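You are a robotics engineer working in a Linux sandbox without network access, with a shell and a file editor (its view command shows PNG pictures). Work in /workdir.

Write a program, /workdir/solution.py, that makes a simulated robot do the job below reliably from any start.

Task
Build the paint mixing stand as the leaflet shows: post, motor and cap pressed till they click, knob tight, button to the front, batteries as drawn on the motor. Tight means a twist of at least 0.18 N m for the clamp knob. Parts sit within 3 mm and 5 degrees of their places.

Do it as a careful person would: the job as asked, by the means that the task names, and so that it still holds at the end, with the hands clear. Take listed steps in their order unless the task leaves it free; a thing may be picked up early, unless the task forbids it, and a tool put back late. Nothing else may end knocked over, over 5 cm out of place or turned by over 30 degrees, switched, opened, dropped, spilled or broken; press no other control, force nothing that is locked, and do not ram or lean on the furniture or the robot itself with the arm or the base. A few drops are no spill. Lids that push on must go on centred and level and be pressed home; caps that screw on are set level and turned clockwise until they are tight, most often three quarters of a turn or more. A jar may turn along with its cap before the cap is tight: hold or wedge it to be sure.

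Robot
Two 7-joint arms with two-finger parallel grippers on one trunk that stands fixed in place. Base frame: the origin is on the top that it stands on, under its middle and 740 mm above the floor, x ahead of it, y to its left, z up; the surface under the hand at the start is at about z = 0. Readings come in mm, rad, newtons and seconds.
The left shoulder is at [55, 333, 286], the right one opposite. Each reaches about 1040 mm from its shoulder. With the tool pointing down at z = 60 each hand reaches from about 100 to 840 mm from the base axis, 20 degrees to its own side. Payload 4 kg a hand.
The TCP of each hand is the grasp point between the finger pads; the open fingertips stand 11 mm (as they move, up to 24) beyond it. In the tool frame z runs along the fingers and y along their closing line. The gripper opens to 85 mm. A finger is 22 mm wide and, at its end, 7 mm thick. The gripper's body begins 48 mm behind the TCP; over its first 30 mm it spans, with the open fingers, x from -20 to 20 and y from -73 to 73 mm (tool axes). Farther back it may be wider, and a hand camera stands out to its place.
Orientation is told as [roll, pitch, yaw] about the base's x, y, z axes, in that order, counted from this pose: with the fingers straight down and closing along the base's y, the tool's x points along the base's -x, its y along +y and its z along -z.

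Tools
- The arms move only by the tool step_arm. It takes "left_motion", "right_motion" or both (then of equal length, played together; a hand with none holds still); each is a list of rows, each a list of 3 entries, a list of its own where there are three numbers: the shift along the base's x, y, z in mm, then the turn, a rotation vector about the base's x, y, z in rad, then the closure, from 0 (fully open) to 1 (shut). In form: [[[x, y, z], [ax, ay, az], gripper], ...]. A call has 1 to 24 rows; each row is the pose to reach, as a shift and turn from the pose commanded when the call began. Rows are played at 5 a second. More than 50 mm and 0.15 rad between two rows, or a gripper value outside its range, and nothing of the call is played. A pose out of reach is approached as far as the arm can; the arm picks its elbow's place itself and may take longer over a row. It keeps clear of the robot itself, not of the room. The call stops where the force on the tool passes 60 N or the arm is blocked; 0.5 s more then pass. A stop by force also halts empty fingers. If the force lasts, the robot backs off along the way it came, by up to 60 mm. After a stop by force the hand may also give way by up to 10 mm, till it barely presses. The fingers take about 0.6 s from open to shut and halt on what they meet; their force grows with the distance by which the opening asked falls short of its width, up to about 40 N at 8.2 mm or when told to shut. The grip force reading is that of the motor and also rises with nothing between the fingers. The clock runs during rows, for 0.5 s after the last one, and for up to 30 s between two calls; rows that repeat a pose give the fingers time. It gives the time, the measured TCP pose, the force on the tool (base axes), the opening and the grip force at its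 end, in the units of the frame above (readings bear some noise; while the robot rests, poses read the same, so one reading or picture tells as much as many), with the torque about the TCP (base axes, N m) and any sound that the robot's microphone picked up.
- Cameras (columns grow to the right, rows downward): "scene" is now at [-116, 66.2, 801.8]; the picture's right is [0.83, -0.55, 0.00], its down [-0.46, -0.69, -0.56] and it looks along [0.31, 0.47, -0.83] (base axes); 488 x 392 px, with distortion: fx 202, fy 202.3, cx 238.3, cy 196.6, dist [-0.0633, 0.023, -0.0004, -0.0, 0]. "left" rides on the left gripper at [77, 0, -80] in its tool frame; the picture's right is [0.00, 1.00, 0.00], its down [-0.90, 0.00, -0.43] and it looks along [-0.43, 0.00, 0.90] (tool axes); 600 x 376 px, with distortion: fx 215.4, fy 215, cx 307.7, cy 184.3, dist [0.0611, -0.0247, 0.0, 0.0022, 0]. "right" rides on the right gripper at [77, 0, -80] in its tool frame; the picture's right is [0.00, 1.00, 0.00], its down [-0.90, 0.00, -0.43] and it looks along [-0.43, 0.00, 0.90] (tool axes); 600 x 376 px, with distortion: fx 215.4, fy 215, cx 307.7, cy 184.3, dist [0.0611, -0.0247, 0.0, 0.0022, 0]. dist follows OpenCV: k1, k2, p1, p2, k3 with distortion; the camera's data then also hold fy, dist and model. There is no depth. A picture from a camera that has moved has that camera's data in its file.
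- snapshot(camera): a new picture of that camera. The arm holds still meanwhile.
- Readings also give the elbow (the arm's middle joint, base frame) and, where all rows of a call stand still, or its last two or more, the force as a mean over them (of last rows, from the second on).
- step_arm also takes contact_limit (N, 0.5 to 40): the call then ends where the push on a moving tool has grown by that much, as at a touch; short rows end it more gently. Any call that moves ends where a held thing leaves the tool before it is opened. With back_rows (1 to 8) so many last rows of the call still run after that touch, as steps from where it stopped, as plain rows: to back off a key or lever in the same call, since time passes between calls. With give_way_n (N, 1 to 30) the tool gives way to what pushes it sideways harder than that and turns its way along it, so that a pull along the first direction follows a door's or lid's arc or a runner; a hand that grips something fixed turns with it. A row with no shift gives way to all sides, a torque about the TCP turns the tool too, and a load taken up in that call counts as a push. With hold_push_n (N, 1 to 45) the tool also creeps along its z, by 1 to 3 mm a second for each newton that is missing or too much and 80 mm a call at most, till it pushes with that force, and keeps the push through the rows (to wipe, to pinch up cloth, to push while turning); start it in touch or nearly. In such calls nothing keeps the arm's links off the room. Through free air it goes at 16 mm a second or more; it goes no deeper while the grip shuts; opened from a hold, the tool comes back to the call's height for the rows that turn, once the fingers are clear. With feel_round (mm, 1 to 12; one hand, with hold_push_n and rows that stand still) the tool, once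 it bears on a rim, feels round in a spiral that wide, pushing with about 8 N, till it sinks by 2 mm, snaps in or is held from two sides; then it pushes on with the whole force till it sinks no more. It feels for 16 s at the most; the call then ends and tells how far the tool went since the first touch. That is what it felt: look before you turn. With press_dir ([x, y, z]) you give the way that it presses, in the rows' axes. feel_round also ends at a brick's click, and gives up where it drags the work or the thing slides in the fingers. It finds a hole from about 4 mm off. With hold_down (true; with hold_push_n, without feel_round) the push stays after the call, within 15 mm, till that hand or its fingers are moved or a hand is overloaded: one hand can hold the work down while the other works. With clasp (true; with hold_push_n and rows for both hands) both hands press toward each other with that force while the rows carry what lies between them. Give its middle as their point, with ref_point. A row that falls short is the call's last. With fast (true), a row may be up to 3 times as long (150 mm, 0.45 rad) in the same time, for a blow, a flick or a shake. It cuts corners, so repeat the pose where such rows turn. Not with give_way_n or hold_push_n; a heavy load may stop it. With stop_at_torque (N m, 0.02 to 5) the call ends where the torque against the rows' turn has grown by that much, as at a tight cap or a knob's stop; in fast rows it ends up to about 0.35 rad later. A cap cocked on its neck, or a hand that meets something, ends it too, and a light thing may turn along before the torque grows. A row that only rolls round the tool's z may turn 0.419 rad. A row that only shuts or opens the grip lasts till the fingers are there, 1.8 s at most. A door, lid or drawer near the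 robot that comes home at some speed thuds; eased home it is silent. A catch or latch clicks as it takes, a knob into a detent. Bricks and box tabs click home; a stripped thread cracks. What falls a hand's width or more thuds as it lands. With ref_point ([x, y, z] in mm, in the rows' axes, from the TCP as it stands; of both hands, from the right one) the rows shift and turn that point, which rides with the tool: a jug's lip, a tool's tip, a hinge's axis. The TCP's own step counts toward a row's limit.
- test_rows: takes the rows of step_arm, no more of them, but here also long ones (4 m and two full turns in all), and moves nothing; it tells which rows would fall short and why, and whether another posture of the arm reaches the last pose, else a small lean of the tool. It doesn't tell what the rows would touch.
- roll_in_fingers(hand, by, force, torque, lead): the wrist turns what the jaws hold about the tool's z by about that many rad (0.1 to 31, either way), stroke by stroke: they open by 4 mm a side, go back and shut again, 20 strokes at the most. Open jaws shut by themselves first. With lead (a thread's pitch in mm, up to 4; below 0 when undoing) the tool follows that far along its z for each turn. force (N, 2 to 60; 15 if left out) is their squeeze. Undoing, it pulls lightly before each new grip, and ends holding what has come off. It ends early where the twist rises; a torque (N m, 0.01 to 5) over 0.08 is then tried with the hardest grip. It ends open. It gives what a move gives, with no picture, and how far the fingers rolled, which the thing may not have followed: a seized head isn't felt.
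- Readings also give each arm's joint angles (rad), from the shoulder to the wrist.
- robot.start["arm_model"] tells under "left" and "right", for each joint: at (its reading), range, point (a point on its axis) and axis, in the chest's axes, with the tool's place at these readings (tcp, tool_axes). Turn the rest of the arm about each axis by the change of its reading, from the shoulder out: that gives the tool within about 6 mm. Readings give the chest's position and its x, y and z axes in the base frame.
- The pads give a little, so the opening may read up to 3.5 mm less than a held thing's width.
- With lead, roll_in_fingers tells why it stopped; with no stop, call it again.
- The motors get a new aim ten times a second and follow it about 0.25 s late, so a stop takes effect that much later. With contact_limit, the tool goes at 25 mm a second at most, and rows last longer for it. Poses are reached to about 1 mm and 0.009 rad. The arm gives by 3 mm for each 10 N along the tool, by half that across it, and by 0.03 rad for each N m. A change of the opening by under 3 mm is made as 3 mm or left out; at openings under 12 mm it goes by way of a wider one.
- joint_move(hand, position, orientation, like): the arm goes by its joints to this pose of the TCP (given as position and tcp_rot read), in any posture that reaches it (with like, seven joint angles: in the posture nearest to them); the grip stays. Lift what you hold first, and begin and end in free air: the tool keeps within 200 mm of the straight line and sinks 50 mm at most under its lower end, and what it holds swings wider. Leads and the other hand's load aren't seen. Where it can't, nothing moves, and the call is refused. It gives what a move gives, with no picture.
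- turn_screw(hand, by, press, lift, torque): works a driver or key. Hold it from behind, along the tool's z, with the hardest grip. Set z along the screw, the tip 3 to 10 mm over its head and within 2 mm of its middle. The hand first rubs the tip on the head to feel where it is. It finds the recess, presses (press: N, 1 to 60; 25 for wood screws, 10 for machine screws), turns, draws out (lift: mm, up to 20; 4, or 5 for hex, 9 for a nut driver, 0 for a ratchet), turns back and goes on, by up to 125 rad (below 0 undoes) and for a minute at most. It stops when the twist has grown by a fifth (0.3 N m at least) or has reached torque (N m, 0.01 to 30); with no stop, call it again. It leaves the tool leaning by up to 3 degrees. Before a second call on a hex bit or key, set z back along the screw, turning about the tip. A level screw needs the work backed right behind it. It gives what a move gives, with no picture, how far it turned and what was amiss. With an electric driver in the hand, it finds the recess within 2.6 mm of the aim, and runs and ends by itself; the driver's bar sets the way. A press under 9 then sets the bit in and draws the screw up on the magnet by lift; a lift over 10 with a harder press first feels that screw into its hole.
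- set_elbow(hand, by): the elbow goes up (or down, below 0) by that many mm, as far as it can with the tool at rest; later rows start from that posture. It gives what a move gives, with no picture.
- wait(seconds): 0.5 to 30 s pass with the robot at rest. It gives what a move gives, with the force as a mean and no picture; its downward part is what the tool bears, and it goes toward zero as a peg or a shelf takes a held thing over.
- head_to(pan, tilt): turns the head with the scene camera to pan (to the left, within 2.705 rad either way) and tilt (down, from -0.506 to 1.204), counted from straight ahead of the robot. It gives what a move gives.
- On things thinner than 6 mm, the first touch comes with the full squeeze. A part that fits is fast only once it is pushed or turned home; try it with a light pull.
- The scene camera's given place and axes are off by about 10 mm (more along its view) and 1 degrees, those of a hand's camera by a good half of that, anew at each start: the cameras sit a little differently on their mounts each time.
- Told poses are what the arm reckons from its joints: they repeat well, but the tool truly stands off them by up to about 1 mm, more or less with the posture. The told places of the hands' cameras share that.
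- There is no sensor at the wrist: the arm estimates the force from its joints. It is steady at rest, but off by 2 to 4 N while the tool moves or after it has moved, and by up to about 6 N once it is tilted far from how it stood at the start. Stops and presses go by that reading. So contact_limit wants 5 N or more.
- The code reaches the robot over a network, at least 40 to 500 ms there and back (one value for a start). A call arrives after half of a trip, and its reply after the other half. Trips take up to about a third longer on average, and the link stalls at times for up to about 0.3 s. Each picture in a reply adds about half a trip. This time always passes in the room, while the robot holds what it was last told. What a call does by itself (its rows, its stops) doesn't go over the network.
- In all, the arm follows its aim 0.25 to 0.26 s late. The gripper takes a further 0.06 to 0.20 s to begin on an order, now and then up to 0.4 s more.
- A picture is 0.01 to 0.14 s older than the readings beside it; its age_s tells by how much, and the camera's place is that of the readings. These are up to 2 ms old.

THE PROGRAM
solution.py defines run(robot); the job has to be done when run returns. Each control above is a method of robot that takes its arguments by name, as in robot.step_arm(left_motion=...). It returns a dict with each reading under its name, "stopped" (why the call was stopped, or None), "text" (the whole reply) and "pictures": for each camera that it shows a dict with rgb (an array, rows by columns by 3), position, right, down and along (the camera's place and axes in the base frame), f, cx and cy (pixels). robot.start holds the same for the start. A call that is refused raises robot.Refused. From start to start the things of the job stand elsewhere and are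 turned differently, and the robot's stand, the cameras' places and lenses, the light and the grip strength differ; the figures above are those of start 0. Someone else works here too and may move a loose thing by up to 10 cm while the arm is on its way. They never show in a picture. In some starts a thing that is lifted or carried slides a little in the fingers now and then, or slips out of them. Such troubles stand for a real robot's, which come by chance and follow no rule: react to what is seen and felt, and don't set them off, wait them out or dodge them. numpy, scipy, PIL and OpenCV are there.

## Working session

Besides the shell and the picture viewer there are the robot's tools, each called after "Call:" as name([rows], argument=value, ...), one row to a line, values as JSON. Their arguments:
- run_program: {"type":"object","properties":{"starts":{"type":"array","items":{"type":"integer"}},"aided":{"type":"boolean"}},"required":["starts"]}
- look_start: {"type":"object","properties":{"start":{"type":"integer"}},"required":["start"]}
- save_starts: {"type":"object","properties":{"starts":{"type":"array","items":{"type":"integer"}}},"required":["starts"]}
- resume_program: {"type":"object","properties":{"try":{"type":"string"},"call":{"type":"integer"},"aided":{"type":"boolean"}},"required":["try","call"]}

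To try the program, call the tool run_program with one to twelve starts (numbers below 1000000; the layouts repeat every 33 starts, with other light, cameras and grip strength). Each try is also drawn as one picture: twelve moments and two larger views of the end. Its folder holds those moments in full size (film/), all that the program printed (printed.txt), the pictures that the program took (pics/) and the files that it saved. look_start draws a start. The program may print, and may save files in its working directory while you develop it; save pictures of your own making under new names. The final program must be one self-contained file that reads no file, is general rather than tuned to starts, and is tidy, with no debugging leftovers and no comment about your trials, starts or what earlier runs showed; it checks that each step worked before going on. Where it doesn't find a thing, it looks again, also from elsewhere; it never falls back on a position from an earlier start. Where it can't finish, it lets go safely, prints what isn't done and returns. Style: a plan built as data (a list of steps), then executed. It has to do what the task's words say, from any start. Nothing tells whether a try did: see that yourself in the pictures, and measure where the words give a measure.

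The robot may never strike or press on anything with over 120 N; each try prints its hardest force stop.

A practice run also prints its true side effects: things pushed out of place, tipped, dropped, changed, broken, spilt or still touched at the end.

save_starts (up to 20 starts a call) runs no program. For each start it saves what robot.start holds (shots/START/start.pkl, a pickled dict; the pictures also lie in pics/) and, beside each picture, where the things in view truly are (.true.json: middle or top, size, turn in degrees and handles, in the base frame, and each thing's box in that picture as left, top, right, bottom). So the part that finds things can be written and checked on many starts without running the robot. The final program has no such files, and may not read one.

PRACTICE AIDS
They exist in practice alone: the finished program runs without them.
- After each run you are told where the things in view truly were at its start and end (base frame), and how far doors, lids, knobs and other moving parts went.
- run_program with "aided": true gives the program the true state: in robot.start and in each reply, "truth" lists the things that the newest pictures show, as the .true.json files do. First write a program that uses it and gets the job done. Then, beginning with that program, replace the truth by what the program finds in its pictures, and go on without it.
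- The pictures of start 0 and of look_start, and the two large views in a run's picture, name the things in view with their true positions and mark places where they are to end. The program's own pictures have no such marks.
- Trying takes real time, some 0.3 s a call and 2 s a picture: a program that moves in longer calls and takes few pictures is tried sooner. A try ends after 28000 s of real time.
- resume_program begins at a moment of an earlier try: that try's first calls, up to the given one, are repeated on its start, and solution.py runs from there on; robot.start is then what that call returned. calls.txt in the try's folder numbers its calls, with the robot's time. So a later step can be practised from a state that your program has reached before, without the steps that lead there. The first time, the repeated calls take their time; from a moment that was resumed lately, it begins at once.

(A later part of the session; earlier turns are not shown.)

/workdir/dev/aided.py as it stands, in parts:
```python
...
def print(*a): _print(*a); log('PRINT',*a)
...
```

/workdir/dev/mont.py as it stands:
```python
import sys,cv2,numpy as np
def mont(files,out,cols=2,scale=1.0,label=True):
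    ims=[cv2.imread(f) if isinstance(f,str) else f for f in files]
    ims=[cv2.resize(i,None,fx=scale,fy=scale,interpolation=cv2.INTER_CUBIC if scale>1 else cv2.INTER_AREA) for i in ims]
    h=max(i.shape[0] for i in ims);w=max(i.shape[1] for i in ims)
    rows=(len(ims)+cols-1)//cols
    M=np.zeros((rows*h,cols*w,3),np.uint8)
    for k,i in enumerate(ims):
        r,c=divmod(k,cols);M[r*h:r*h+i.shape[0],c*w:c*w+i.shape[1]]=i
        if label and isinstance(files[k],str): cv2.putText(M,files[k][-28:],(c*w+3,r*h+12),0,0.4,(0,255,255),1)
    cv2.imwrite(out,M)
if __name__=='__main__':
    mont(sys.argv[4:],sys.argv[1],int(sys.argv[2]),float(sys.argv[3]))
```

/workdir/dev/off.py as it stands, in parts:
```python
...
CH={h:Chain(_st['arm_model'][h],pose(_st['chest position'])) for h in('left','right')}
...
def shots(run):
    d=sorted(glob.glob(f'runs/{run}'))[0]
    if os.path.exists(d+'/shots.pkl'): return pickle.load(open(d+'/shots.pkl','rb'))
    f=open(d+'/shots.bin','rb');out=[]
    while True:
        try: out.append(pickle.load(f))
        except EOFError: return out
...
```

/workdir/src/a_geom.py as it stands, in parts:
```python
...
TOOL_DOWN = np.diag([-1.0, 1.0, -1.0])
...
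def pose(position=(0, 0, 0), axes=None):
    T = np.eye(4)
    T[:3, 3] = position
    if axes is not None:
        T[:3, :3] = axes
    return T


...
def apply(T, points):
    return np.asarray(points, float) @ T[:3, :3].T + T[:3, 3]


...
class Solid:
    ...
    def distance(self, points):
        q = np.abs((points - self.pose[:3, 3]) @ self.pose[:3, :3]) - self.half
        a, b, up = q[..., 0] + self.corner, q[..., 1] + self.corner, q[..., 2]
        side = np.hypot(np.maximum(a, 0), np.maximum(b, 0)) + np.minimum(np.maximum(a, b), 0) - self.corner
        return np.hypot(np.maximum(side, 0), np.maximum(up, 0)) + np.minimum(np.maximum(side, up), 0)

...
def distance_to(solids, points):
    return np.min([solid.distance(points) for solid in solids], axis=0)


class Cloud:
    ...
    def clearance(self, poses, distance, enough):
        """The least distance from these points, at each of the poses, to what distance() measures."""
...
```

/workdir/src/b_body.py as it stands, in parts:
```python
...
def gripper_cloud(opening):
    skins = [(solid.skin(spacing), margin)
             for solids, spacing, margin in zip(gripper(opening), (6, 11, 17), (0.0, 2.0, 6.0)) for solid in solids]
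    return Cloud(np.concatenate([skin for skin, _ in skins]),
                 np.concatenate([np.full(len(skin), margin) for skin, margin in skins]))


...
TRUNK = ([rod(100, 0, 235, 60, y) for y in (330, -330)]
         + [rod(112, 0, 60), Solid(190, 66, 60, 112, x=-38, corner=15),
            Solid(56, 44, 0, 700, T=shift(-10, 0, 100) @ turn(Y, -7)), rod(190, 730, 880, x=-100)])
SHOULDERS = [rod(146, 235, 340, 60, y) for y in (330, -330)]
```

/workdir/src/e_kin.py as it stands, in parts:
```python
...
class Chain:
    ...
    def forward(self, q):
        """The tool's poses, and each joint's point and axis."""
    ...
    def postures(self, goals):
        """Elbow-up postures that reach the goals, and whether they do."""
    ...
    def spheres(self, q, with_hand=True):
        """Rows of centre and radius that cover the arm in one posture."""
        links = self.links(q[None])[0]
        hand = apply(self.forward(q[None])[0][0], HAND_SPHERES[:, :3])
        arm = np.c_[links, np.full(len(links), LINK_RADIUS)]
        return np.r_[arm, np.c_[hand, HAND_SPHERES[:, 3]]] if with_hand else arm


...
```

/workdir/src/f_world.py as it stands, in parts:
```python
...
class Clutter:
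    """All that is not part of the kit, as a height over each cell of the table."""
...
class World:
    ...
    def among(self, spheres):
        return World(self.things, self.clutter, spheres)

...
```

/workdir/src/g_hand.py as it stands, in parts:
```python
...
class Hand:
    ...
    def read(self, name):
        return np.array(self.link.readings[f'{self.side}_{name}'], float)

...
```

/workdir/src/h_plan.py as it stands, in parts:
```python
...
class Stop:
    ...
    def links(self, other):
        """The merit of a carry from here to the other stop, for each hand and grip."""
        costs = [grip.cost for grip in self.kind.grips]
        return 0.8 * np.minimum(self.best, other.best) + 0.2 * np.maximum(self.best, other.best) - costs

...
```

```bash
cd /workdir; cat src/y_job.py; cat dev/aided.py
```

```text
# ----------------------------------------------------------------------------
# The job
# ----------------------------------------------------------------------------

@dataclass
class Step:
    """A part, its seat on an earlier part, and how it is made fast there.

    It can first meet a rim at entry mm over its seat, and is guided from guided mm down. With feel it may be rubbed
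    on a rim to find its way in. With drawn, its parent's label tells which way up it goes."""
    name: str
    kind: Kind
    parent: str
    seat: np.ndarray
    finish: Callable
    entry: float
    guided: float
    push: float = 45.0
    feel: bool = False
    drawn: bool = False


PLAN = [
    Step('post', POST, 'base', shift(-60, 0, 18), Fitting.click, entry=30, guided=25),
    Step('beaker', BEAKER, 'base', shift(40, 0, 18), Fitting.press, entry=8, guided=4, push=8),
    Step('arm', ARM, 'base', shift(-9.7, 0, 128), Fitting.press, entry=26, guided=7, push=15),
    Step('knob', KNOB, 'post', shift(0, 0, 124.3), Fitting.tighten, entry=12, guided=8.5),
    Step('whisk', WHISK, 'arm', shift(49.5, 0, -97.5), Fitting.press, entry=118, guided=8, push=15),
    Step('motor', MOTOR, 'arm', shift(49.5, 0, 14.3), Fitting.click, entry=30, guided=4, feel=True),
    Step('left battery', BATTERY, 'motor', shift(-8.3, 0, 64.3), Fitting.press, entry=38, guided=28, push=35, drawn=True),
    Step('right battery', BATTERY, 'motor', shift(8.3, 0, 64.3), Fitting.press, entry=38, guided=28, push=35, drawn=True),
    Step('cap', CAP, 'motor', shift(0, 0, 93.5), Fitting.click, entry=21, guided=5.5, feel=True),
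]
ATTEMPTS = 8
LABEL_DEPTH, LABEL_ENDS = 13.0, (86.5, 73.5)


class Job(Bench):
    def __init__(self, robot):
        super().__init__(robot)
        self.built, self.ways_up = {}, {}
        self.shunned = set()

    def seat_of(self, step):
        if step.parent in self.built:
            parent = self.built[step.parent].pose
        else:
            parent = self.seat_of(next(earlier for earlier in PLAN if earlier.name == step.parent))
        return parent @ step.seat @ self.ways_up.get(step.name, UPRIGHT)

    def remaining(self):
        return [step for step in PLAN if step.name not in self.built]

    def parts(self):
        """The loose thing for each remaining step that has one: of several, the one that is the right way up."""
        parts = {}
        for step in self.remaining():
            loose = [thing for thing in self.world.things
                     if thing.kind is step.kind and not thing.fitted and thing not in parts.values()]
            if loose:
                parts[step.name] = max(loose, key=lambda thing: thing.pose[2, 2] * self.seat_of(step)[2, 2])
        return parts

    def world_at(self, step):
        """The world as it will be when a step's turn comes."""
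        earlier, parts = self.remaining()[:[other.name for other in self.remaining()].index(step.name)], self.parts()
        return self.world.without(*(parts.get(other.name) for other in earlier)).plus(
            *(Thing(other.kind, self.seat_of(other), True) for other in earlier))

    # Reading the label

    def read_label(self, steps):
        """Reads from the label on their parent's front which way up the steps' parts go."""
        parent = self.built[steps[0].parent]
        patch = np.array([(x, 0, z) for x in (-1.5, 0, 1.5) for z in (-1, 0, 1)])
        ends = np.array([[patch + (step.seat[0, 3], -LABEL_DEPTH, z) for z in LABEL_ENDS] for step in steps])
        for view in self.looks(apply(parent.pose, ends).mean((0, 1, 2)), 150, 4, along=parent.pose[:3, 1]):
            self.confirm(parent, view)
            uv, seen = view.project(apply(parent.pose, ends))
            upper, lower = view.sample(tones(view), uv)[..., 1].mean(2).T
            if seen.all() and np.abs(upper - lower).min() > 0.15:
                self.ways_up.update({step.name: UPRIGHT if redder > 0 else END_OVER_END
                                     for step, redder in zip(steps, upper - lower)})
                return
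        raise Setback(f'the drawing on the front of the {parent.kind.name} cannot be read')

    # Fetching

    def move_early(self, step):
        """Moves a later step's part to where it can be fetched from when its turn comes. Returns whether it could."""
        thing = self.parts()[step.name]
        carries = plan_carries(self.hands, self.world, thing, self.seat_of(step), self.world_at(step))
        for carry in carries[:-1]:
            self.take(carry, thing)
            self.put_down(carry.hand, carry.goal, carry.place)
        return bool(carries)

    def look_ahead(self):
        """Gets those parts out now that the growing stand would hem in."""
        for step in self.remaining()[1:]:
            thing = self.parts().get(step.name)
            if thing and not step.drawn and step.kind not in IN_HOLDER:
                now, then = (ease_of_taking(self.hands, world, thing) for world in (self.world, self.world_at(step)))
                if then < min(now - 0.3, 1.2):
                    self.move_early(step)

    def make_room(self, step, thing):
        """Moves a loose part that keeps the hands from a thing. Returns whether there was one."""
        parts = self.parts()
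        for later in self.remaining()[1:]:
            other = parts.get(later.name)
            if other and other.kind is not WHISK and np.linalg.norm(other.middle - thing.middle) < 200:
                if plan_carries(self.hands, self.world.without(other), thing, self.seat_of(step)) and self.move_early(later):
                    return True
        return False

    def fetch(self, step):
        """Gets the step's part into a hand, held so that it can be fitted. Returns that carry."""
        thing = self.parts().get(step.name)
        if thing is None:
            raise Setback(f'the {step.name} is not to be seen')
        for _ in range(6):
            carries = plan_carries(self.hands, self.world, thing, self.seat_of(step), shunned=self.shunned)
            if carries:
                carry = carries[0]
                if self.alarms[thing.kind]:
                    self.shunned.add((carry.hand, carry.grip))
                self.take(carry, thing)
                self.shunned.clear()
                if len(carries) == 1:
                    return carry
                self.put_down(carry.hand, carry.goal, carry.place)
            elif self.shunned:
                self.shunned.clear()
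            elif not self.make_room(step, thing):
                break
        self.lose(thing, f'there is no way to bring the {step.name} to its place')

    # Building

    def fit(self, step, carry):
        hand, thing = carry.hand, carry.hand.load.thing
        fitting = Fitting(self, hand, step, self.built[step.parent], carry.goal)
        try:
            fitting.approach()
            fitting.enter()
            step.finish(fitting)
        except Setback:
            fitting.back_out()
            raise
        thing.pose, thing.fitted, self.built[step.name] = fitting.goal, True, thing
        self.release(hand, carry.place)
        self.inspect(step, hand)

    def inspect(self, step, hand):
        """Makes sure by eye that a part has stayed in its seat."""
        thing, views = self.built[step.name], []
        for view in itertools.chain([self.eyes.snap(hand)], self.looks(thing.middle, 220, 3)):
            views.append(view)
            if sits(thing, views, self.world.things):
                return
        del self.built[step.name]
        thing.fitted = False
        self.lose(thing, f'the {step.name} is not in its seat')

    def attempt(self, step):
        self.empty_hands()
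        if step.name in self.built:
            return
        if self.astray:
            self.search([Thing(step.kind, self.seat_of(step))])
        if step.drawn and step.name not in self.ways_up:
            self.read_label([other for other in PLAN if other.drawn])
        self.look_ahead()
        self.fit(step, self.fetch(step))

    def perform(self, step):
        """Returns whether the step could be done."""
        for _ in range(ATTEMPTS):
            try:
                self.attempt(step)
                return True
            except Setback as setback:
                print(f'{step.name}: {setback}')
        return False

    def withdraw(self):
        """Puts down what is held and takes both hands out of the way."""
        with contextlib.suppress(Setback):
            self.empty_hands()
        for hand in self.hands:
            with contextlib.suppress(Setback):
                if not hand.load:
                    self.park(hand)

    def build(self):
        try:
            self.survey()
            self.built['base'] = self.base
            for step in PLAN:
                if not self.perform(step):
                    break
        except Setback as setback:
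            print(setback)
        self.withdraw()


def run(robot):
    job = Job(robot)
    job.build()
    undone = [step.name for step in job.remaining()]
    print('Not done: ' + ', '.join(undone) if undone else 'The paint mixing stand is built.')
import pickle, os, traceback, sys, time, zlib, base64
np.set_printoptions(suppress=True,linewidth=200,precision=1)
LOG=open('log.txt','w')
_print=print
def log(*a): _print(*a,file=LOG,flush=True)
def print(*a): _print(*a); log('PRINT',*a)
_call=Link.call
def call(self,control,**a):
    self.n=getattr(self,'n',0)+1
    try: r=_call(self,control,**a)
    except Setback as e: log('REFUSED',e); raise
    side=a.get('hand') or a.get('camera') or ('left' if 'left_motion' in a else 'right')
    opt={k:v for k,v in a.items() if 'motion' not in k and k not in('hand','camera','press_dir','position','orientation','like')}
    rows=a.get(side+'_motion')
    extra=[t[:(24 if 'force on the tool changed' in t else 260)] for t in r['text'].split('\n') if t and not t.startswith(('time','left_','right_','chest','head','truth')) and 'joints allow' not in t]
    if control!='snapshot':
        l=self.readings
        log(f"#{self.n} t{l['time']:.0f} {control[:5]} {side[0]} {len(rows) if rows else ''} {opt or ''}",np.array(l[side+'_position']),np.round(np.degrees(l[side+'_tcp_rot']),1),'F',np.array(l[side+'_ft_force']),'w',l[side+'_width'],l[side+'_finger_force'],*extra)
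    return r
Link.call=call
SHOTS=open('shots.bin','wb');NSHOT=[0]
_snap=Eyes.snap
def snap(s,hand):
    v=_snap(s,hand);r=s.link.readings;d=dict(r['pictures'][hand.side]);d['hand']=hand.side
    d['tag']=f"{s.link.n} {sys._getframe(1).f_code.co_name}"; d['tools']={h.side:h.tool for h in s.hands}; d['widths']={h.side:h.opening for h in s.hands}; d['joints']={h.side:h.joints for h in s.hands}
    d['truth']=v.truth=r.get('truth'); d['load']=hand.load and (hand.load.thing.kind.name,hand.load.grasp,hand.load.expected);d['mounts']=dict(s.mounts);d['tables']=dict(s.tables)
    d['things']=[(t.kind.name,t.pose.copy(),t.fitted) for t in JOB.world.things];v.n=NSHOT[0];NSHOT[0]+=1
    d['rgb']=cv2.imencode('.png',d['rgb'])[1]
    pickle.dump(d,SHOTS);SHOTS.flush(); return v
Eyes.snap=snap
def true_of(view,thing):
    c=[t for t in view.truth or [] if NAMES.get(t['name']) is thing.kind]
    if not c: return ''
    t=min(c,key=lambda t:np.linalg.norm(t['centre']-thing.middle));return f"TRUE {t['centre']} {t['yaw']} {t['tilt']} {t['foot_top_z'][0]}"
REC=[]
def recorded(f,pick):
    def g(*a,**k):
        r=f(*a,**k);REC.append(pick(r));return r
    return g
measure=recorded(measure,lambda r:f'{r[1]:.2f}/{r[2]:.0f}');measure_held=recorded(measure_held,lambda r:f'{r[1]:.2f}');adjust=recorded(adjust,lambda r:None)
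def wrap(cls,name,after):
    f=getattr(cls,name)
    def g(s,*a,**k):
        r=None;n=len(REC)
        try:
            r=f(s,*a,**k);return r
        finally:
            try: after(s,r,[x for x in REC[n:] if x],*a,**k)
            except Exception as e: log('LOGERR',name,repr(e))
    setattr(cls,name,g)
def desc(t): return f"{t.kind.name} {t.middle} y{heading(t.pose):.1f} l{lean(t.pose):.1f}"
wrap(Bench,'confirm',lambda s,r,rec,t,v:log(f'  [{v.n}] SEE',desc(t),*rec,true_of(v,t)))
def _held(s,v,rec,h):
    L=h.load;d=L.grasp@L.carry.grip.tool
    log(f'  [{NSHOT[0]-1}] HELD',desc(L.thing),*rec,'slid',d[:3,3],np.degrees(Rotation.from_matrix(d[:3,:3]).as_rotvec()),true_of(v,L.thing) if v else '')
wrap(Bench,'weigh_up',_held)
def _world(s,*a,**k): log('WORLD',*[desc(t)+' |' for t in s.world.things],'cpu',int(time.process_time()))
wrap(Bench,'survey',lambda s,*a:(_world(s),log('MOUNTS',*[np.r_[T[:3,3],np.degrees(Rotation.from_matrix(T[:3,:3]).as_rotvec())] for T in s.eyes.mounts.values()])));wrap(Bench,'search',_world)
for nm in('approach','enter','hold_on'):
    wrap(Fitting,nm,lambda s,r,rec,nm=nm:log(f'  {nm} {s.step.name} proud {s.proud:.1f} off',(s.hand.tool@s.load.grasp)[:2,3]-s.goal[:2,3]))
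_bare=bareness
def bareness(t,views,things):
    b=_bare(t,views,things)
    if b>0.2: log(f'  [{views[-1].n}] BARE {t.kind.name} {b:.2f}')
    return b
_adj=adjust
def adjust(ss,reaches):
    r=_adj(ss,reaches)
    if sys._getframe(1).f_code.co_name=='sits':
        p=ss[0].place;log(f'  [{ss[-1].view.n}] SITS {r:.2f}/{sum(s.count for s in ss):.0f}',p.x[:3]*p.scale[:3],np.degrees(p.x[3:]*p.scale[3:]),true_of(ss[-1].view,sys._getframe(1).f_locals['thing']))
    return r
_plan=plan_carries
def plan_carries(hands,world,thing,target,later=None,shunned=()):
    t0=time.process_time();c=_plan(hands,world,thing,target,later,shunned)
    log('PLAN',thing.kind.name,'early' if later else '',*[f"{x.hand.side[0]}{180-lean(x.pick.tool):.0f}/{180-lean(x.place.tool):.0f}:{x.merit:.1f}" for x in c],'%.0fs'%(time.process_time()-t0));return c
wrap(Job,'read_label',lambda s,r,rec,st:log('LABEL',{k:int(v[2,2]) for k,v in s.ways_up.items()}))
KINDS={k.name:k for k in [*NAMES.values(),LEAFLET]}
_perform=Job.perform
def perform(job,step):
    if step.name in job.built: return True
    if PLAN.index(step)>=LAST if False else [s.name for s in PLAN].index(step.name)>=LAST: return False
    st=dict(n=job.link.n,things=[(t.kind.name,t.pose,t.fitted) for t in job.world.things],built={k:job.world.things.index(t) for k,t in job.built.items()},clutter=(job.world.clutter.heights,job.world.clutter.bare),asked=[h.asked for h in job.hands],model=job.link.readings['arm_model'],mounts=job.eyes.mounts,tables=job.eyes.tables,ways=job.ways_up)
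    pickle.dump(st,open(f"ck_{step.name.replace(' ','_')}.pkl",'wb')); log('CHECKPOINT',step.name,job.link.n,'cpu',int(time.process_time()))
    return _perform(job,step)
Job.perform=perform
_init=Job.__init__
def init(job,robot):
    global JOB
    JOB=job
    if RESUME:
        st=pickle.loads(zlib.decompress(base64.b64decode(RESUME))); robot.start['arm_model']=st['model']
    _init(job,robot)
    if RESUME:
        job.link.n=st['n']; job.world=World([Thing(KINDS[k],T,f) for k,T,f in st['things']],Clutter(*st['clutter']))
        job.built={k:job.world.things[i] for k,i in st['built'].items()}
        for h,a in zip(job.hands,st['asked']): h.asked=a
        job.eyes.mounts,job.eyes.tables,job.eyes.margin,job.ways_up=st['mounts'],st['tables'],1.5,st['ways'];job.survey=lambda:None
Job.__init__=init
_run=run
def run(robot):
    try: _run(robot)
    except Exception: traceback.print_exc(file=sys.stdout)
    log('END cpu',int(time.process_time()),'rss',__import__('resource').getrusage(0).ru_maxrss//1024)
```

```bash
cd /workdir; cat src/j_find.py; cat dev/truth.py dev/off.py dev/sh.py
```

```text
# ----------------------------------------------------------------------------
# Finding things anywhere on the table
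# ----------------------------------------------------------------------------

# Logarithms of brightness, red / green and blue / green, less those of the table: means and spreads.
PAINTS = {
    'table': ((-0.05, 0.0, 0.005), (0.25, 0.025, 0.025)),
    'slate': ((-0.5, -0.05, 0.19), (0.45, 0.055, 0.05)),
    'black': ((-1.0, 0.07, 0.11), (0.3, 0.06, 0.045)),
    'white': ((0.1, 0.135, 0.1), (0.35, 0.04, 0.04)),
    'green': ((-0.25, -0.42, -0.25), (0.25, 0.17, 0.09)),
    'wood': ((-0.25, 0.33, -0.2), (0.3, 0.08, 0.07)),
    'orange': ((-0.4, 0.65, -0.5), (0.3, 0.2, 0.2)),
    'red': ((-0.6, 0.6, 0.03), (0.3, 0.28, 0.06)),
    'teal': ((-0.7, -0.25, 0.02), (0.22, 0.18, 0.04)),
}
TABLE = 0
STRIDE, LAYER = 4.0, 8.0


def tones(view):
    red, green, blue = np.log(view.smooth + 6).transpose(2, 0, 1)
    return np.dstack([(red + green + blue) / 3, red - green, blue - green])


def table_tone(views):
    """The tone that prevails in front of the robot."""
    x, y = np.meshgrid(np.arange(120, 430, 8), np.arange(-200, 380, 8))
    points = np.dstack([x, y, 0 * x]).reshape(-1, 3)
    samples = []
    for view in views:
        uv, seen = view.project(points)
        samples.append(view.sample(tones(view), uv)[seen])
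    return np.median(np.concatenate(samples), axis=0)


def sort_paints(view, table):
    """For each pixel, how likely each of the PAINTS is, from 0 to 255; all 0 where the robot shows."""
    tone = tones(view)
    blocked = view.blocked | view.cover([solid.skin(25)[:, None] + 6 * BALL[::9] for solid in TRUNK[:-1]])
    bare = (np.abs(tone - table) < (0.7, 0.04, 0.04)).all(2) & ~blocked
    tone -= np.median(tone[bare], axis=0) if bare.sum() > 2000 else table
    likely = np.dstack([(1 + (((tone - np.float32(mean)) / np.float32(spread)) ** 2).sum(2) / 6) ** -4.5 / np.prod(spread)
                        for mean, spread in PAINTS.values()]).astype(np.float32)
    view.paints = np.rint(255 * likely / (likely.sum(2, keepdims=True) + 8)).astype(np.uint8)
    view.clear = ~blocked


def paints_at(view, points):
    """The paints that a view shows at points, and how much say it has there."""
    uv, seen = view.project(points)
    u, v = np.rint(uv[seen]).astype(int).T
    sight = view.camera[:3, 3] - points[seen]
    paints, say = np.zeros((len(points), len(PAINTS)), np.float32), np.zeros(len(points), np.float32)
    paints[seen] = view.paints[v, u] / np.float32(255)
    say[seen] = view.clear[v, u] * np.clip(unit(sight)[:, 2] - 0.45, 0, 0.35) / 0.35
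    return paints, say


@functools.lru_cache(maxsize=None)
def spots(kind):
    """Points spread over a kind's faces, with their normals and colours."""
    a, b, c = kind.shape.triangles.transpose(1, 0, 2)
    normals = np.cross(b - a, c - a)
    area = np.cumsum(np.linalg.norm(normals, axis=1))
    face = np.searchsorted(area, (np.arange(500) + 0.5) / 500 * area[-1])
    shares = np.random.default_rng(0).dirichlet(np.ones(3), len(face))
    points = np.einsum('ij,ijk->ik', shares, kind.shape.triangles[face])
    return points, unit(normals[face]), np.array(kind.shape.colours)[face]


def painted(kind, T):
    """The spots of a kind at pose T with the indexes of their paints. Steel mirrors: it is white only face up."""
    points, normals, colours = spots(kind)
    normals = normals @ T[:3, :3].T
    colours = np.where((colours == 'steel') & (normals[:, 2] > 0.7), 'white', colours)
    index = np.array([list(PAINTS).index(colour) if colour in PAINTS else -1 for colour in colours])
    return apply(T, points[index >= 0]), normals[index >= 0], index[index >= 0]


@functools.lru_cache(maxsize=None)
def template(kind, rest):
    """Points with paints and weights: on a resting thing for its paints, round it against them."""
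    T = kind.rests[rest]
    triangles = apply(T, kind.shape.triangles)
    points, normals, paints = painted(kind, T)
    eyes = [2000 * apply(turn(Z, yaw) @ turn(Y, 32), Z) for yaw in range(0, 360, 45)] + [2000 * Z]
    shown = np.mean([np.maximum(normals @ unit(eye), 0) * ~hidden(eye, points, triangles) for eye in eyes], axis=0)
    own = [paint for paint in set(paints) if shown[paints == paint].sum() > 0.1 * shown.sum()]
    around = points + np.random.default_rng(0).normal(0, 9, (8,) + points.shape) * [1, 1, 0]
    around = around[:, np.isin(paints, own) & (shown > 0.1)].reshape(-1, 3)
    around = around[distance_to(kind.solids, apply(inverse(T), around)) > 5][:600]
    covered = np.mean([hidden(eye, around - 500 * unit(eye - around), triangles) for eye in eyes], axis=0)
    around = around[covered <= np.quantile(covered, 0.5)][:90]
    rows = []
    for paint in own:
        mine = np.flatnonzero(paints == paint)
        picked = mine[np.searchsorted(np.cumsum(shown[mine]), (np.arange(50) + 0.5) / 50 * shown[mine].sum())]
        rows += [(*point, paint, 1 / 50 / len(own)) for point in points[picked]]
        rows += [(*point, paint, -0.5 / len(around)) for point in around]
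    return np.array(rows + [(*point, TABLE, 0.3 / len(around)) for point in around])


class Census:
    """The share of each paint that the views show at the points of a grid over the table."""

    def __init__(self, views, low, high):
        self.views, self.low = views, np.asarray(low, float)
        self.grid = np.stack(np.meshgrid(*(np.arange(a, b, STRIDE) for a, b in zip(low, high)), indexing='ij'), -1)
        self.layers = {}

    def layer(self, k):
        if k not in self.layers:
            points = np.c_[self.grid.reshape(-1, 2), np.full(self.grid[..., 0].size, k * LAYER)]
            votes, voters = 0.0, 0.4
            for view in self.views:
                paints, say = paints_at(view, points)
                votes, voters = votes + paints.T * say, voters + say
            self.layers[k] = (votes / voters).reshape((-1,) + self.grid.shape[:2])
        return self.layers[k]

    def fit(self, rows, yaw):
        """How well a template, turned by yaw, fits at each point of the grid."""
        cells = np.rint(apply(turn(Z, yaw), rows[:, :3]) / [STRIDE, STRIDE, LAYER]).astype(int)
        total = np.full(self.grid.shape[:2], -0.3, np.float32)
        for (i, j, k), paint, weight in zip(cells, rows[:, 3].astype(int), rows[:, 4].astype(np.float32)):
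            here, there = ((slice(max(s * i, 0), min(s * i, 0) or None), slice(max(s * j, 0), min(s * j, 0) or None))
                           for s in (-1, 1))
            total[here] += weight * self.layer(k)[paint][there]
        return total

    def guesses(self, kind, taken, count):
        """The likeliest poses of a kind, apart from the things taken."""
        free = np.ones(self.grid.shape[:2], bool)
        for thing in taken:
            outline = apply(thing.pose, thing.kind.skin)
            outline = outline[outline[:, 2] < 30, :2]
            if len(outline):
                free &= cKDTree(outline).query(self.grid, distance_upper_bound=10)[0] > 6
        found = []
        for rest, T in enumerate(kind.rests):
            rows = template(kind, rest)
            span = 360 / kind.symmetry if abs(T[2, 2]) > 0.99 else 360
            yaws = np.arange(0, span, max(min(math.degrees(8 / np.hypot(*rows[:, :2].T).max()), 15), 3))
            best, turned = np.full(free.shape, -1.0), np.zeros(free.shape)
            for yaw in yaws:
                fit = self.fit(rows, yaw)
                turned[fit > best], best = yaw, np.maximum(best, fit)
            peaks = free & (best == ndimage.maximum_filter(np.where(free, best, -1), 9)) & (best > 0.03)
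            peaks = sorted(map(tuple, np.argwhere(peaks)), key=lambda cell: -best[cell])[:count]
            found += [(best[cell], shift(*self.grid[cell]) @ turn(Z, turned[cell]), T) for cell in peaks]
        found = [item for item in found if item[0] > 0.4 * max(fit for fit, _, _ in found)]
        return [place @ turn(Z, flip) @ T for _, place, T in found for flip in ((0, 180) if kind.symmetry == 1 else (0,))]


def best_views(views, point, count):
    """The views that see a point from nearest."""
    shown = [view for view in views if paints_at(view, point[None])[1][0] > 0]
    return sorted(shown, key=lambda view: np.linalg.norm(view.camera[:3, 3] - point))[:count]


def agreement(thing, views, things, region=None, paint=None):
    """How much of a thing's faces, or of those in a region, the views show in their own or a given paint, and in all."""
    points, normals, paints = painted(thing.kind, thing.pose)
    wanted = region is None or region.distance(apply(inverse(thing.pose), points)) < 0
    own = apply(thing.pose, thing.kind.shape.triangles)
    agreed = asked = 0.0
    for view in views:
        eye = view.camera[:3, 3]
        shown, say = paints_at(view, points)
        say *= wanted * np.maximum(np.einsum('ij,ij->i', normals, unit(eye - points)), 0) ** 2
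        say[say > 0] *= ~hidden(eye, points[say > 0], np.concatenate([own, screens(view, thing, things)]))
        agreed, asked = agreed + say @ shown[np.arange(len(paints)), paints if paint is None else paint], asked + say.sum()
    return agreed, asked


def likeness(thing, views, things):
    agreed, asked = agreement(thing, views, things)
    return agreed / (asked + 0.5)


def bareness(thing, views, things):
    """The share of a thing's faces in whose place the views show the table."""
    agreed, asked = agreement(thing, views, things, paint=TABLE)
    return agreed / (asked + 4)


def twin_lead(thing, views, things):
    """How much more the views look like a thing's twin than like the thing, from -0.5 to 0.5."""
    if thing.kind.twin is None:
        return 0.0
    others = [other for other in things if other is not thing]
    (own, here), (twin, there) = (agreement(Thing(thing.kind, T), views, others, thing.kind.telltale)
                                  for T in (thing.pose, thing.pose @ thing.kind.twin))
    return ((twin - 0.45 * there) - (own - 0.45 * here)) / (here + there + 2)


def identify(kind, guesses, views, things):
    """The thing that fits best of all that the guesses lead to, or None if none fits well."""
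    best, best_score = None, 0.25 if kind is BASE else 0.42
    reaches = [reach for reach in (24, 16, 11, 7, 4, 2.5, 2) if reach <= max(kind.radius / 9, 7)]
    for guess in guesses:
        thing = Thing(kind, guess)
        near = best_views(views, thing.middle, 7)
        if len(near) > 1:
            thing.pose, support, _ = measure(thing, near, things, on_table(max(kind.radius / 8, 6), 10), reaches)
            if twin_lead(thing, near, things) > 0:
                thing.pose = thing.pose @ kind.twin
            score = support * math.sqrt(likeness(thing, near, things))
            if score > best_score and not any(overlap(thing, other) for other in things):
                best, best_score = thing, score
    return best


def overlap(thing, other):
    if other.kind is not thing.kind and (other.fitted or other.kind is HOLDER) and thing.middle[2] > 25:
        return False
    return distance_to(other.kind.solids, apply(inverse(other.pose), thing.middle)) < 0


def find(kinds, views, things, low, high, hints=()):
    """Adds to the things what it finds of the kinds, between two corners or where a hint has one."""
    census = Census(views, np.maximum(low, GRID_LOW), np.minimum(high, GRID_HIGH))
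    for kind in kinds:
        guesses = [hint.pose for hint in hints if hint.kind is kind]
        guesses += [other.pose @ seat for other in things if other.kind is HOLDER for seat in IN_HOLDER.get(kind, ())]
        things += filter(None, [identify(kind, guesses + census.guesses(kind, things, 4), views, things)])


def carve(views, things):
    """The clutter: what, rising from the table, keeps all views from seeing the table behind it."""
    cells = Clutter.cells()
    levels = np.r_[0, np.arange(1.5 * CELL, TALLEST, CELL)]
    points = np.concatenate([np.dstack([cells, np.full(cells.shape[:2], z)])[None] for z in levels])
    asked, through = np.zeros((2, points[..., 0].size))
    for view in views:
        known = view.cover([apply(thing.pose, solid.skin(30))[:, None] + 2 * BALL[::9]
                            for thing in things for solid in thing.kind.solids])
        table = ndimage.binary_erosion(view.paints[..., TABLE] > 150) & ~known
        uv, seen = view.project(points.reshape(-1, 3))
        u, v = np.rint(uv[seen]).astype(int).T
        asked[seen] += view.clear[v, u] & ~known[v, u]
        through[seen] += view.clear[v, u] & table[v, u]
    empty = (through > 0.2 * asked).reshape(points.shape[:3])
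    bare = empty[0].copy()
    standing = np.cumprod(~empty, axis=0).sum(0)
    heights = np.where(standing > 1, (standing + 0.5) * CELL, 0)
    outlines = [apply(thing.pose, thing.kind.skin) for thing in things] + [solid.skin(10) for solid in TRUNK[:5]]
    explained = cKDTree(np.concatenate(outlines)[:, :2]).query(cells, distance_upper_bound=20)[0] < 16
    rows, columns = (np.flatnonzero(ndimage.binary_opening(bare, iterations=2).any(axis)) for axis in (1, 0))
    beyond = np.ones_like(bare)
    beyond[rows[0] + 2:, :columns[-1] - 1] = False
    heights[explained | beyond] = 0
    heights[(heights < 40) & (ndimage.convolve((heights > 0).astype(int), np.ones((3, 3), int)) < 3)] = 0
    return Clutter(heights, (heights == 0) & ~beyond)
NAMES={'green mixing beaker':BEAKER,'mixer arm':ARM,'long whisk':WHISK,'red-tipped battery':BATTERY,'square post':POST,'clamp knob':KNOB,'mixer motor':MOTOR,'battery cap':CAP,'whisk holder':HOLDER,'mixer stand base':BASE}
def true_pose(t):
    k=NAMES[t['name']];h=t['size'][2] if k is not CAP else 24.5
    tilt=t['tilt']
    if k is MOTOR and 95<tilt<103: tilt=99.2
    if k is POST and 84<tilt<89: tilt=86.7
    T=shift(*t['centre'])@turn(Z,t['yaw'])@turn(X,tilt)@shift(0,-1.0*(k is MOTOR and 0),-h/2)
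    if tilt==0 and t['foot_top_z'][0]<1.5: T[2,3]=0
    if k is MOTOR and tilt==99.2: T[2,3]=27.9
    if k is POST and tilt==86.7: T[2,3]=10.0
    return T
def true_clutter(ts):
    cells=Clutter.cells();H=np.zeros(cells.shape[:2]);bare=np.ones(H.shape,bool)
    base=[t for t in ts if t['name']=='mixer stand base'][0]
    bare&=(cells[...,1]<base['centre'][1]+280)&(cells[...,0]>-60)&(cells[...,1]>base['centre'][1]-420)
    for t in ts:
        if t['name'] in NAMES: continue
        T=shift(*t['centre'][:2])@turn(Z,t['yaw'])
        p=apply(inverse(T),np.dstack([cells,0*H]))
        m=(np.abs(p[...,0])<t['size'][0]/2+5)&(np.abs(p[...,1])<t['size'][1]/2+5)
        top=t['foot_top_z'][1]+0*H
        if 'leaflet' in t['name']: top=np.minimum(top,15+(p[...,1]+t['size'][1]/2+5)*2.8)
        H[m]=np.maximum(H[m],top[m]);bare[m]=False
    bare&=cells[...,0]<470
    return Clutter(H,bare)
import os;os.environ['OMP_NUM_THREADS']=os.environ['OPENBLAS_NUM_THREADS']='1'
import sys,pickle,glob,json,time
sys.path[:0]=['dev']
from mont import mont
for f in sorted(glob.glob('/workdir/src/[a-y]_*.py')):
    exec(compile(open(f).read(),f,'exec'))
exec(open('dev/truth.py').read())
np.set_printoptions(suppress=True,linewidth=200,precision=2)
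KINDS={k.name:k for k in [*NAMES.values(),LEAFLET]}
_st=pickle.load(open('shots/1/start.pkl','rb'))
CH={h:Chain(_st['arm_model'][h],pose(_st['chest position'])) for h in('left','right')}
RGB=True
def shots(run):
    d=sorted(glob.glob(f'runs/{run}'))[0]
    if os.path.exists(d+'/shots.pkl'): return pickle.load(open(d+'/shots.pkl','rb'))
    f=open(d+'/shots.bin','rb');out=[]
    while True:
        try: out.append(pickle.load(f))
        except EOFError: return out
def load(run,idx=None):
    V=[]
    for i,d in enumerate(shots(run)):
        if idx is not None and i not in idx: continue
        if d['rgb'].ndim<3: d['rgb']=cv2.imdecode(d['rgb'],1)
        h=d['hand'];sp=np.concatenate([CH[k].spheres(np.array(d['joints'][k]),k!=h) for k in CH])
        v=View(d,h,d['tools'][h],d['widths'][h],sp);v.tag=f"{i}:{d['tag']}";v.n=i;v.truth=d.get('truth');v.d=d;v.rgb=d['rgb'].astype(np.float32) if RGB else None;V.append(v)
        v.things=[Thing(KINDS[k],T,f) for k,T,f in d['things']]
        if 'tables' in d:
            v.mount(d['mounts'][h],1.5)
            if h in d['tables']: sort_paints(v,d['tables'][h])
    return V
def truth_things(V):
    ts=list({(t['name'],tuple(t['centre'])):t for v in V for t in v.truth}.values())
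    return [Thing(NAMES[t['name']],true_pose(t)) for t in ts if t['name'] in NAMES]
def draw(view,items,k=4,pad=15,box=None,gain=1.4,lines=True,size=None,screens=None,mask=False):
    pts=[];
    for shape,T in items:
        m=mark_edges(view,view.camera,shape,T,2,screens,spacing=2.5)
        if m is not None:
            uv=view.project(apply(T,m.points))[0];pts.append((uv,match(m,uv,0.8)[1]))
    if not pts and box is None: return np.zeros((10,10,3),np.uint8)
    if box is None:
        a=np.concatenate([p[0] for p in pts]);box=[*np.maximum(a.min(0)-pad,0).astype(int),*(a.max(0)+pad).astype(int)]
    im=view.rgb[:,:,::-1].copy()
    if mask: im[view.blocked,2]+=50
    im=im[box[1]:box[3],box[0]:box[2]]
    if size: k=min(size/im.shape[0],size/im.shape[1])
    im=np.clip(255*(im/255.)**(1/gain),0,255).astype(np.uint8)
    im=cv2.resize(im,None,fx=k,fy=k,interpolation=cv2.INTER_CUBIC)
    if lines:
      for uv,t in pts:
        for p,q in zip((uv-box[:2]+0.5)*k-0.5,t): cv2.circle(im,(int(p[0]*16),int(p[1]*16)),14 if k>1.5 else 6,(0,255,255) if q>0.4 else (0,0,255),-1,cv2.LINE_AA,4)
    im=np.ascontiguousarray(im[::-1,::-1]);cv2.putText(im,getattr(view,'tag',''),(2,12),0,0.4,(255,255,255),1)
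    return im
def vec(T): return np.r_[T[:3,3],np.degrees(Rotation.from_matrix(T[:3,:3]).as_rotvec())]
def fitdims(build,dims,free,T,views,sigma,reaches=(5,3,2,2),vs=0.25,per_view=None,screens=None):
    dims=dict(dims);nf=len(free);nv=len(views)
    x=np.zeros(nf+6+3*nv);sc=np.r_[[5]*nf,sigma[:3],np.radians(sigma[3:]),[vs]*(3*nv)];d0=dict(dims)
    def dd(x): return {**d0,**{k:d0[k]+x[i] for i,k in enumerate(free)}}
    def TT(x,j): return shift(*x[nf+6+3*j:nf+9+3*j])@(per_view[j] if per_view else np.eye(4))@T@nudge(x[nf:nf+6])
    for reach in reaches:
        sh=build(**dd(x));M=[mark_edges(v,v.camera,sh,TT(x,j),reach,screens) for j,v in enumerate(views)]
        dE=[(build(**dd(x+np.eye(len(x))[i]*1e-3)).ends-sh.ends)/1e-3 for i in range(nf)];xl=x.copy()
        for spread in np.geomspace(0.7*reach,0.3*reach,5):
            H=np.diag(1/sc**2);g=-x/sc**2;sup=cnt=0
            for j,(v,m) in enumerate(zip(views,M)):
                if m is None: continue
                def f(x):
                    E=sh.ends[m.edge]+sum((x[i]-xl[i])*dE[i][m.edge] for i in range(nf))
                    return v.pixels(apply(inverse(v.camera)@TT(x,j),E[:,0]+m.along[:,None]*(E[:,1]-E[:,0])))
                uv=f(x);off,tr=match(m,uv,spread);J=np.zeros((len(uv),len(x)))
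                for i in list(range(nf+6))+[nf+6+3*j+k for k in range(3)]:
                    d=np.zeros(len(x));d[i]=1e-4;J[:,i]=np.einsum('ij,ij->i',f(x+d)-uv,m.normal)/1e-4
                w=m.weight*tr/0.25;H+=J.T@(J*w[:,None]);g+=J.T@(w*off);sup+=m.weight@match(m,uv,0.8)[1];cnt+=m.weight.sum()
            x=x+np.linalg.solve(H,g)
    s=np.sqrt(np.diag(np.linalg.inv(H)))
    print(' '.join(f'{k}={dd(x)[k]:.2f}({s[i]:.2f})' for i,k in enumerate(free)),'support %.2f'%(sup/cnt))
    P=T@nudge(x[nf:nf+6]);print('  pose',P[:3,3],'yaw %.2f lean %.2f'%(heading(P),lean(P)))
    return dd(x),P,[TT(x,j) for j in range(nv)]
# sh.py run idx,idx cols scale [kinds to draw|-] [crop x0,y0,x1,y1]
exec(open('dev/off.py').read())
idx=eval('['+sys.argv[2]+']');ims=[]
for v in load(sys.argv[1],idx):
    names=sys.argv[5].split(',') if len(sys.argv)>5 else []
    L=v.d['load']
    items=[(t.kind.shape,t.pose) for t in v.things if (t.kind.name in names or 'all' in names) and not (L and L[0]==t.kind.name and not t.fitted)]
    if L and (L[0] in names or 'all' in names): items.append((KINDS[L[0]].shape,v.tool@L[1]))
    box=list(map(int,sys.argv[6].split(','))) if len(sys.argv)>6 else [0,0,600,376]
    ims.append(draw(v,items,k=float(sys.argv[4]),box=box,gain=1.2))
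mont(ims,'dev/m.png',int(sys.argv[3]))
```

```bash
cd /workdir; grep -n "other arm" runs/017_start4/log.txt | head -3 | cut -c1-420; n=$(grep -n "other arm" runs/017_start4/log.txt | head -1 | cut -d: -f1); sed -n "$((n-6)),$((n+4))p" runs/017_start4/log.txt | cut -c1-260; grep -c "other arm" runs/017_start{1,22}/log.txt; grep -h "short by" runs/01[0-7]*/log.txt | sed 's/.*\(row[^;]*;\)/\1/' | cut -c1-200 | sort | uniq -c | sort -rn | head
```

```text
518:#399 t676 step_ r 12  [197.5 315.7 257. ] [  -0.5   23.  -135. ] F [-1.7  0.9  0.6] w 30.4 36.6 right hand out of reach, approached as far as the arm can: row 7 (row 7: the arm would meet the other arm; short by 28.0 mm and 0.0 rad)
519:#400 t676 step_ r 11  [197.6 315.8 256.1] [  -0.5   23.  -135. ] F [-2.3  0.4  1. ] w 30.4 36.3 right hand out of reach, approached as far as the arm can: row 1 (row 1: the arm would meet the other arm; short by 7.0 mm and 0.0 rad)
521:#401 t680 step_ r 21  [197.9 315.3 257.2] [   0.    23.4 -135.3] F [-0.8  1.1  1.4] w 30.4 37.0 right hand out of reach, approached as far as the arm can: row 16 (row 16: the arm would meet the other arm; short by 28.0 mm and 0.0 rad)
#396 t669 step_ r 5 {'contact_limit': 6} [287.9 277.3 182.3] [  -0.3   23.  -135.4] F [-2.6  1.3  2.2] w 30.4 36.6 stopped in row 5 (right 
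  hold_on knob proud 11.4 off [-0.2 -1.6]
  enter knob proud 11.4 off [-0.2 -1.6]
#397 t670 step_ r 5  [288.2 276.8 208. ] [  -0.4   23.  -135.4] F [-1.6  0.   0.4] w 30.4 37.2
PRINT knob: the knob does not find its way in
#398 t674 step_ r 12  [193.7 262.8 463.9] [  -0.4   23.  -135. ] F [-0.7  0.8  3. ] w 30.4 37.1
#399 t676 step_ r 12  [197.5 315.7 257. ] [  -0.5   23.  -135. ] F [-1.7  0.9  0.6] w 30.4 36.6 right hand out of reach, approached as far as the arm can: row 7 (row 7: the arm would meet the other arm; short by 28.0 mm and 0.0 rad)
#400 t676 step_ r 11  [197.6 315.8 256.1] [  -0.5   23.  -135. ] F [-2.3  0.4  1. ] w 30.4 36.3 right hand out of reach, approached as far as the arm can: row 1 (row 1: the arm would meet the other arm; short by 7.0 mm and 0.0 rad)
PRINT knob: the right hand fell short
#401 t680 step_ r 21  [197.9 315.3 257.2] [   0.    23.4 -135.3] F [-0.8  1.1  1.4] w 30.4 37.0 right hand out of reach, approached as far as the arm can: row 16 (row 16: the arm would meet the other arm; short by 28.0 mm and 0.0 rad)
#402 t681 step_ r 11  [198.2 315.3 256.1] [   0.    23.4 -135.3] F [-0.3  1.2  0.5] w 30.4 36.5 right hand out of reach, approached as far as the arm can: row 1 (row 1: the arm would meet the other arm; short by 7.0 mm and 0.0 rad)
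runs/017_start1/log.txt:0
runs/017_start22/log.txt:0
      5 row 1: the arm would meet the other arm; short by 7.0 mm and 0.0 rad)
      5 row 16: the arm would meet the other arm; short by 28.0 mm and 0.0 rad)
      3 row 1: the arm would meet the other arm; short by 8.0 mm and 0.0 rad)
      2 row 16: the arm would meet the other arm; short by 29.0 mm and 0.0 rad)
      1 row 7: the arm would meet the other arm; short by 28.0 mm and 0.0 rad)
```

```bash
cd /workdir; cat > dev/q3.py <<'E'
exec(open('dev/off.py').read())
S=shots('017_start4');d=S[-1];print(d['tag'],d['joints'])
ql=np.array(d['joints']['left']);sl=CH['left'].spheres(ql)
print(CH['left'].forward(ql[None])[1][0][[1,3,5]])
for p in ([197.5,315.7,257],[197.5,315.7,229]):
    T=pose(p,Rotation.from_euler('xyz',np.radians([-0.5,23,-135])).as_matrix()@TOOL_DOWN)
    q,ok=CH['right'].postures(T[None]);print(q,ok,CH['right'].forward(q)[1][0][[1,3,5]])
    w=World([],Clutter(np.zeros((80,132)),np.ones((80,132),bool))).among(sl)
    print('grip',gripper_cloud(30).clearance(T[None],w.distance,200),'links',w.distance(CH['right'].links(q)[0],300,TRUNK)-60)
    sr=CH['right'].spheres(q[0]);D=np.linalg.norm(sr[:,None,:3]-sl[None,:,:3],axis=2)-sr[:,None,3]-sl[None,:,3];print(D.min(),np.unravel_index(D.argmin(),D.shape))
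    cam=apply(T,[[81,0,-97],[60,47,-150],[60,-47,-150]]);print(cam,[ (np.linalg.norm(cam-s[:3],axis=1)-s[3]).min().round() for s in sl[:6]],distance_to(SHOULDERS,cam))
E
python dev/q3.py; grep -n "#3[0-9][0-9].*ep_ r" runs/017_start4/log.txt | grep -v limit | awk '{print}' | grep "19[0-9]\.[0-9] 3[01]" | head -5 | cut -c1-150
```

```text
364 weigh_up {'left': array([-1.28,  0.13,  0.06,  1.45, -0.01,  1.56,  0.28]), 'right': array([ 1.3 ,  0.68,  0.  ,  1.36,  0.28,  0.78, -0.68])}
[[ 54.88 331.63 285.8 ]
 [ 71.16 385.81 702.78]
 [149.29 690.31 699.64]]
[[ 1.47  0.65  0.    1.17  0.29  1.02 -0.8 ]] [ True] [[  65.33 -330.46  285.8 ]
 [  90.59  -75.48  619.53]
 [ 114.09  228.34  541.96]]
grip [-12.68] links [ 46.42 105.92 147.88 118.88  96.96  85.35  77.5   79.84  92.16 118.58  75.38  27.92]
-1.6240974196648494 (np.int64(13), np.int64(0))
[[224.02 341.02 377.93]
 [229.38 279.27 418.14]
 [162.69 345.51 418.89]] [np.float64(63.0), np.float64(43.0), np.float64(66.0), np.float64(116.0), np.float64(176.0), np.float64(241.0)] [ 98.95 129.94  84.71]
[[ 1.47  0.68  0.    1.22  0.3   0.95 -0.83]] [ True] [[  65.33 -330.46  285.8 ]
 [  91.22  -68.79  614.27]
 [ 114.09  228.34  513.96]]
grip [-12.68] links [ 45.54 104.7  144.97 115.45  93.61  83.01  76.89  78.88  91.8  118.08  69.53  21.4 ]
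8.071640888035006 (np.int64(13), np.int64(0))
[[224.02 341.02 349.93]
 [229.38 279.27 390.14]
 [162.69 345.51 390.89]] [np.float64(51.0), np.float64(48.0), np.float64(84.0), np.float64(139.0), np.float64(202.0), np.float64(268.0)] [ 91.93 115.29  59.52]
518:#399 t676 step_ r 12  [197.5 315.7 257. ] [  -0.5   23.  -135. ] F [-1.7  0.9  0.6] w 30.4 36.6 right hand out of reach, approached as far as the 
```

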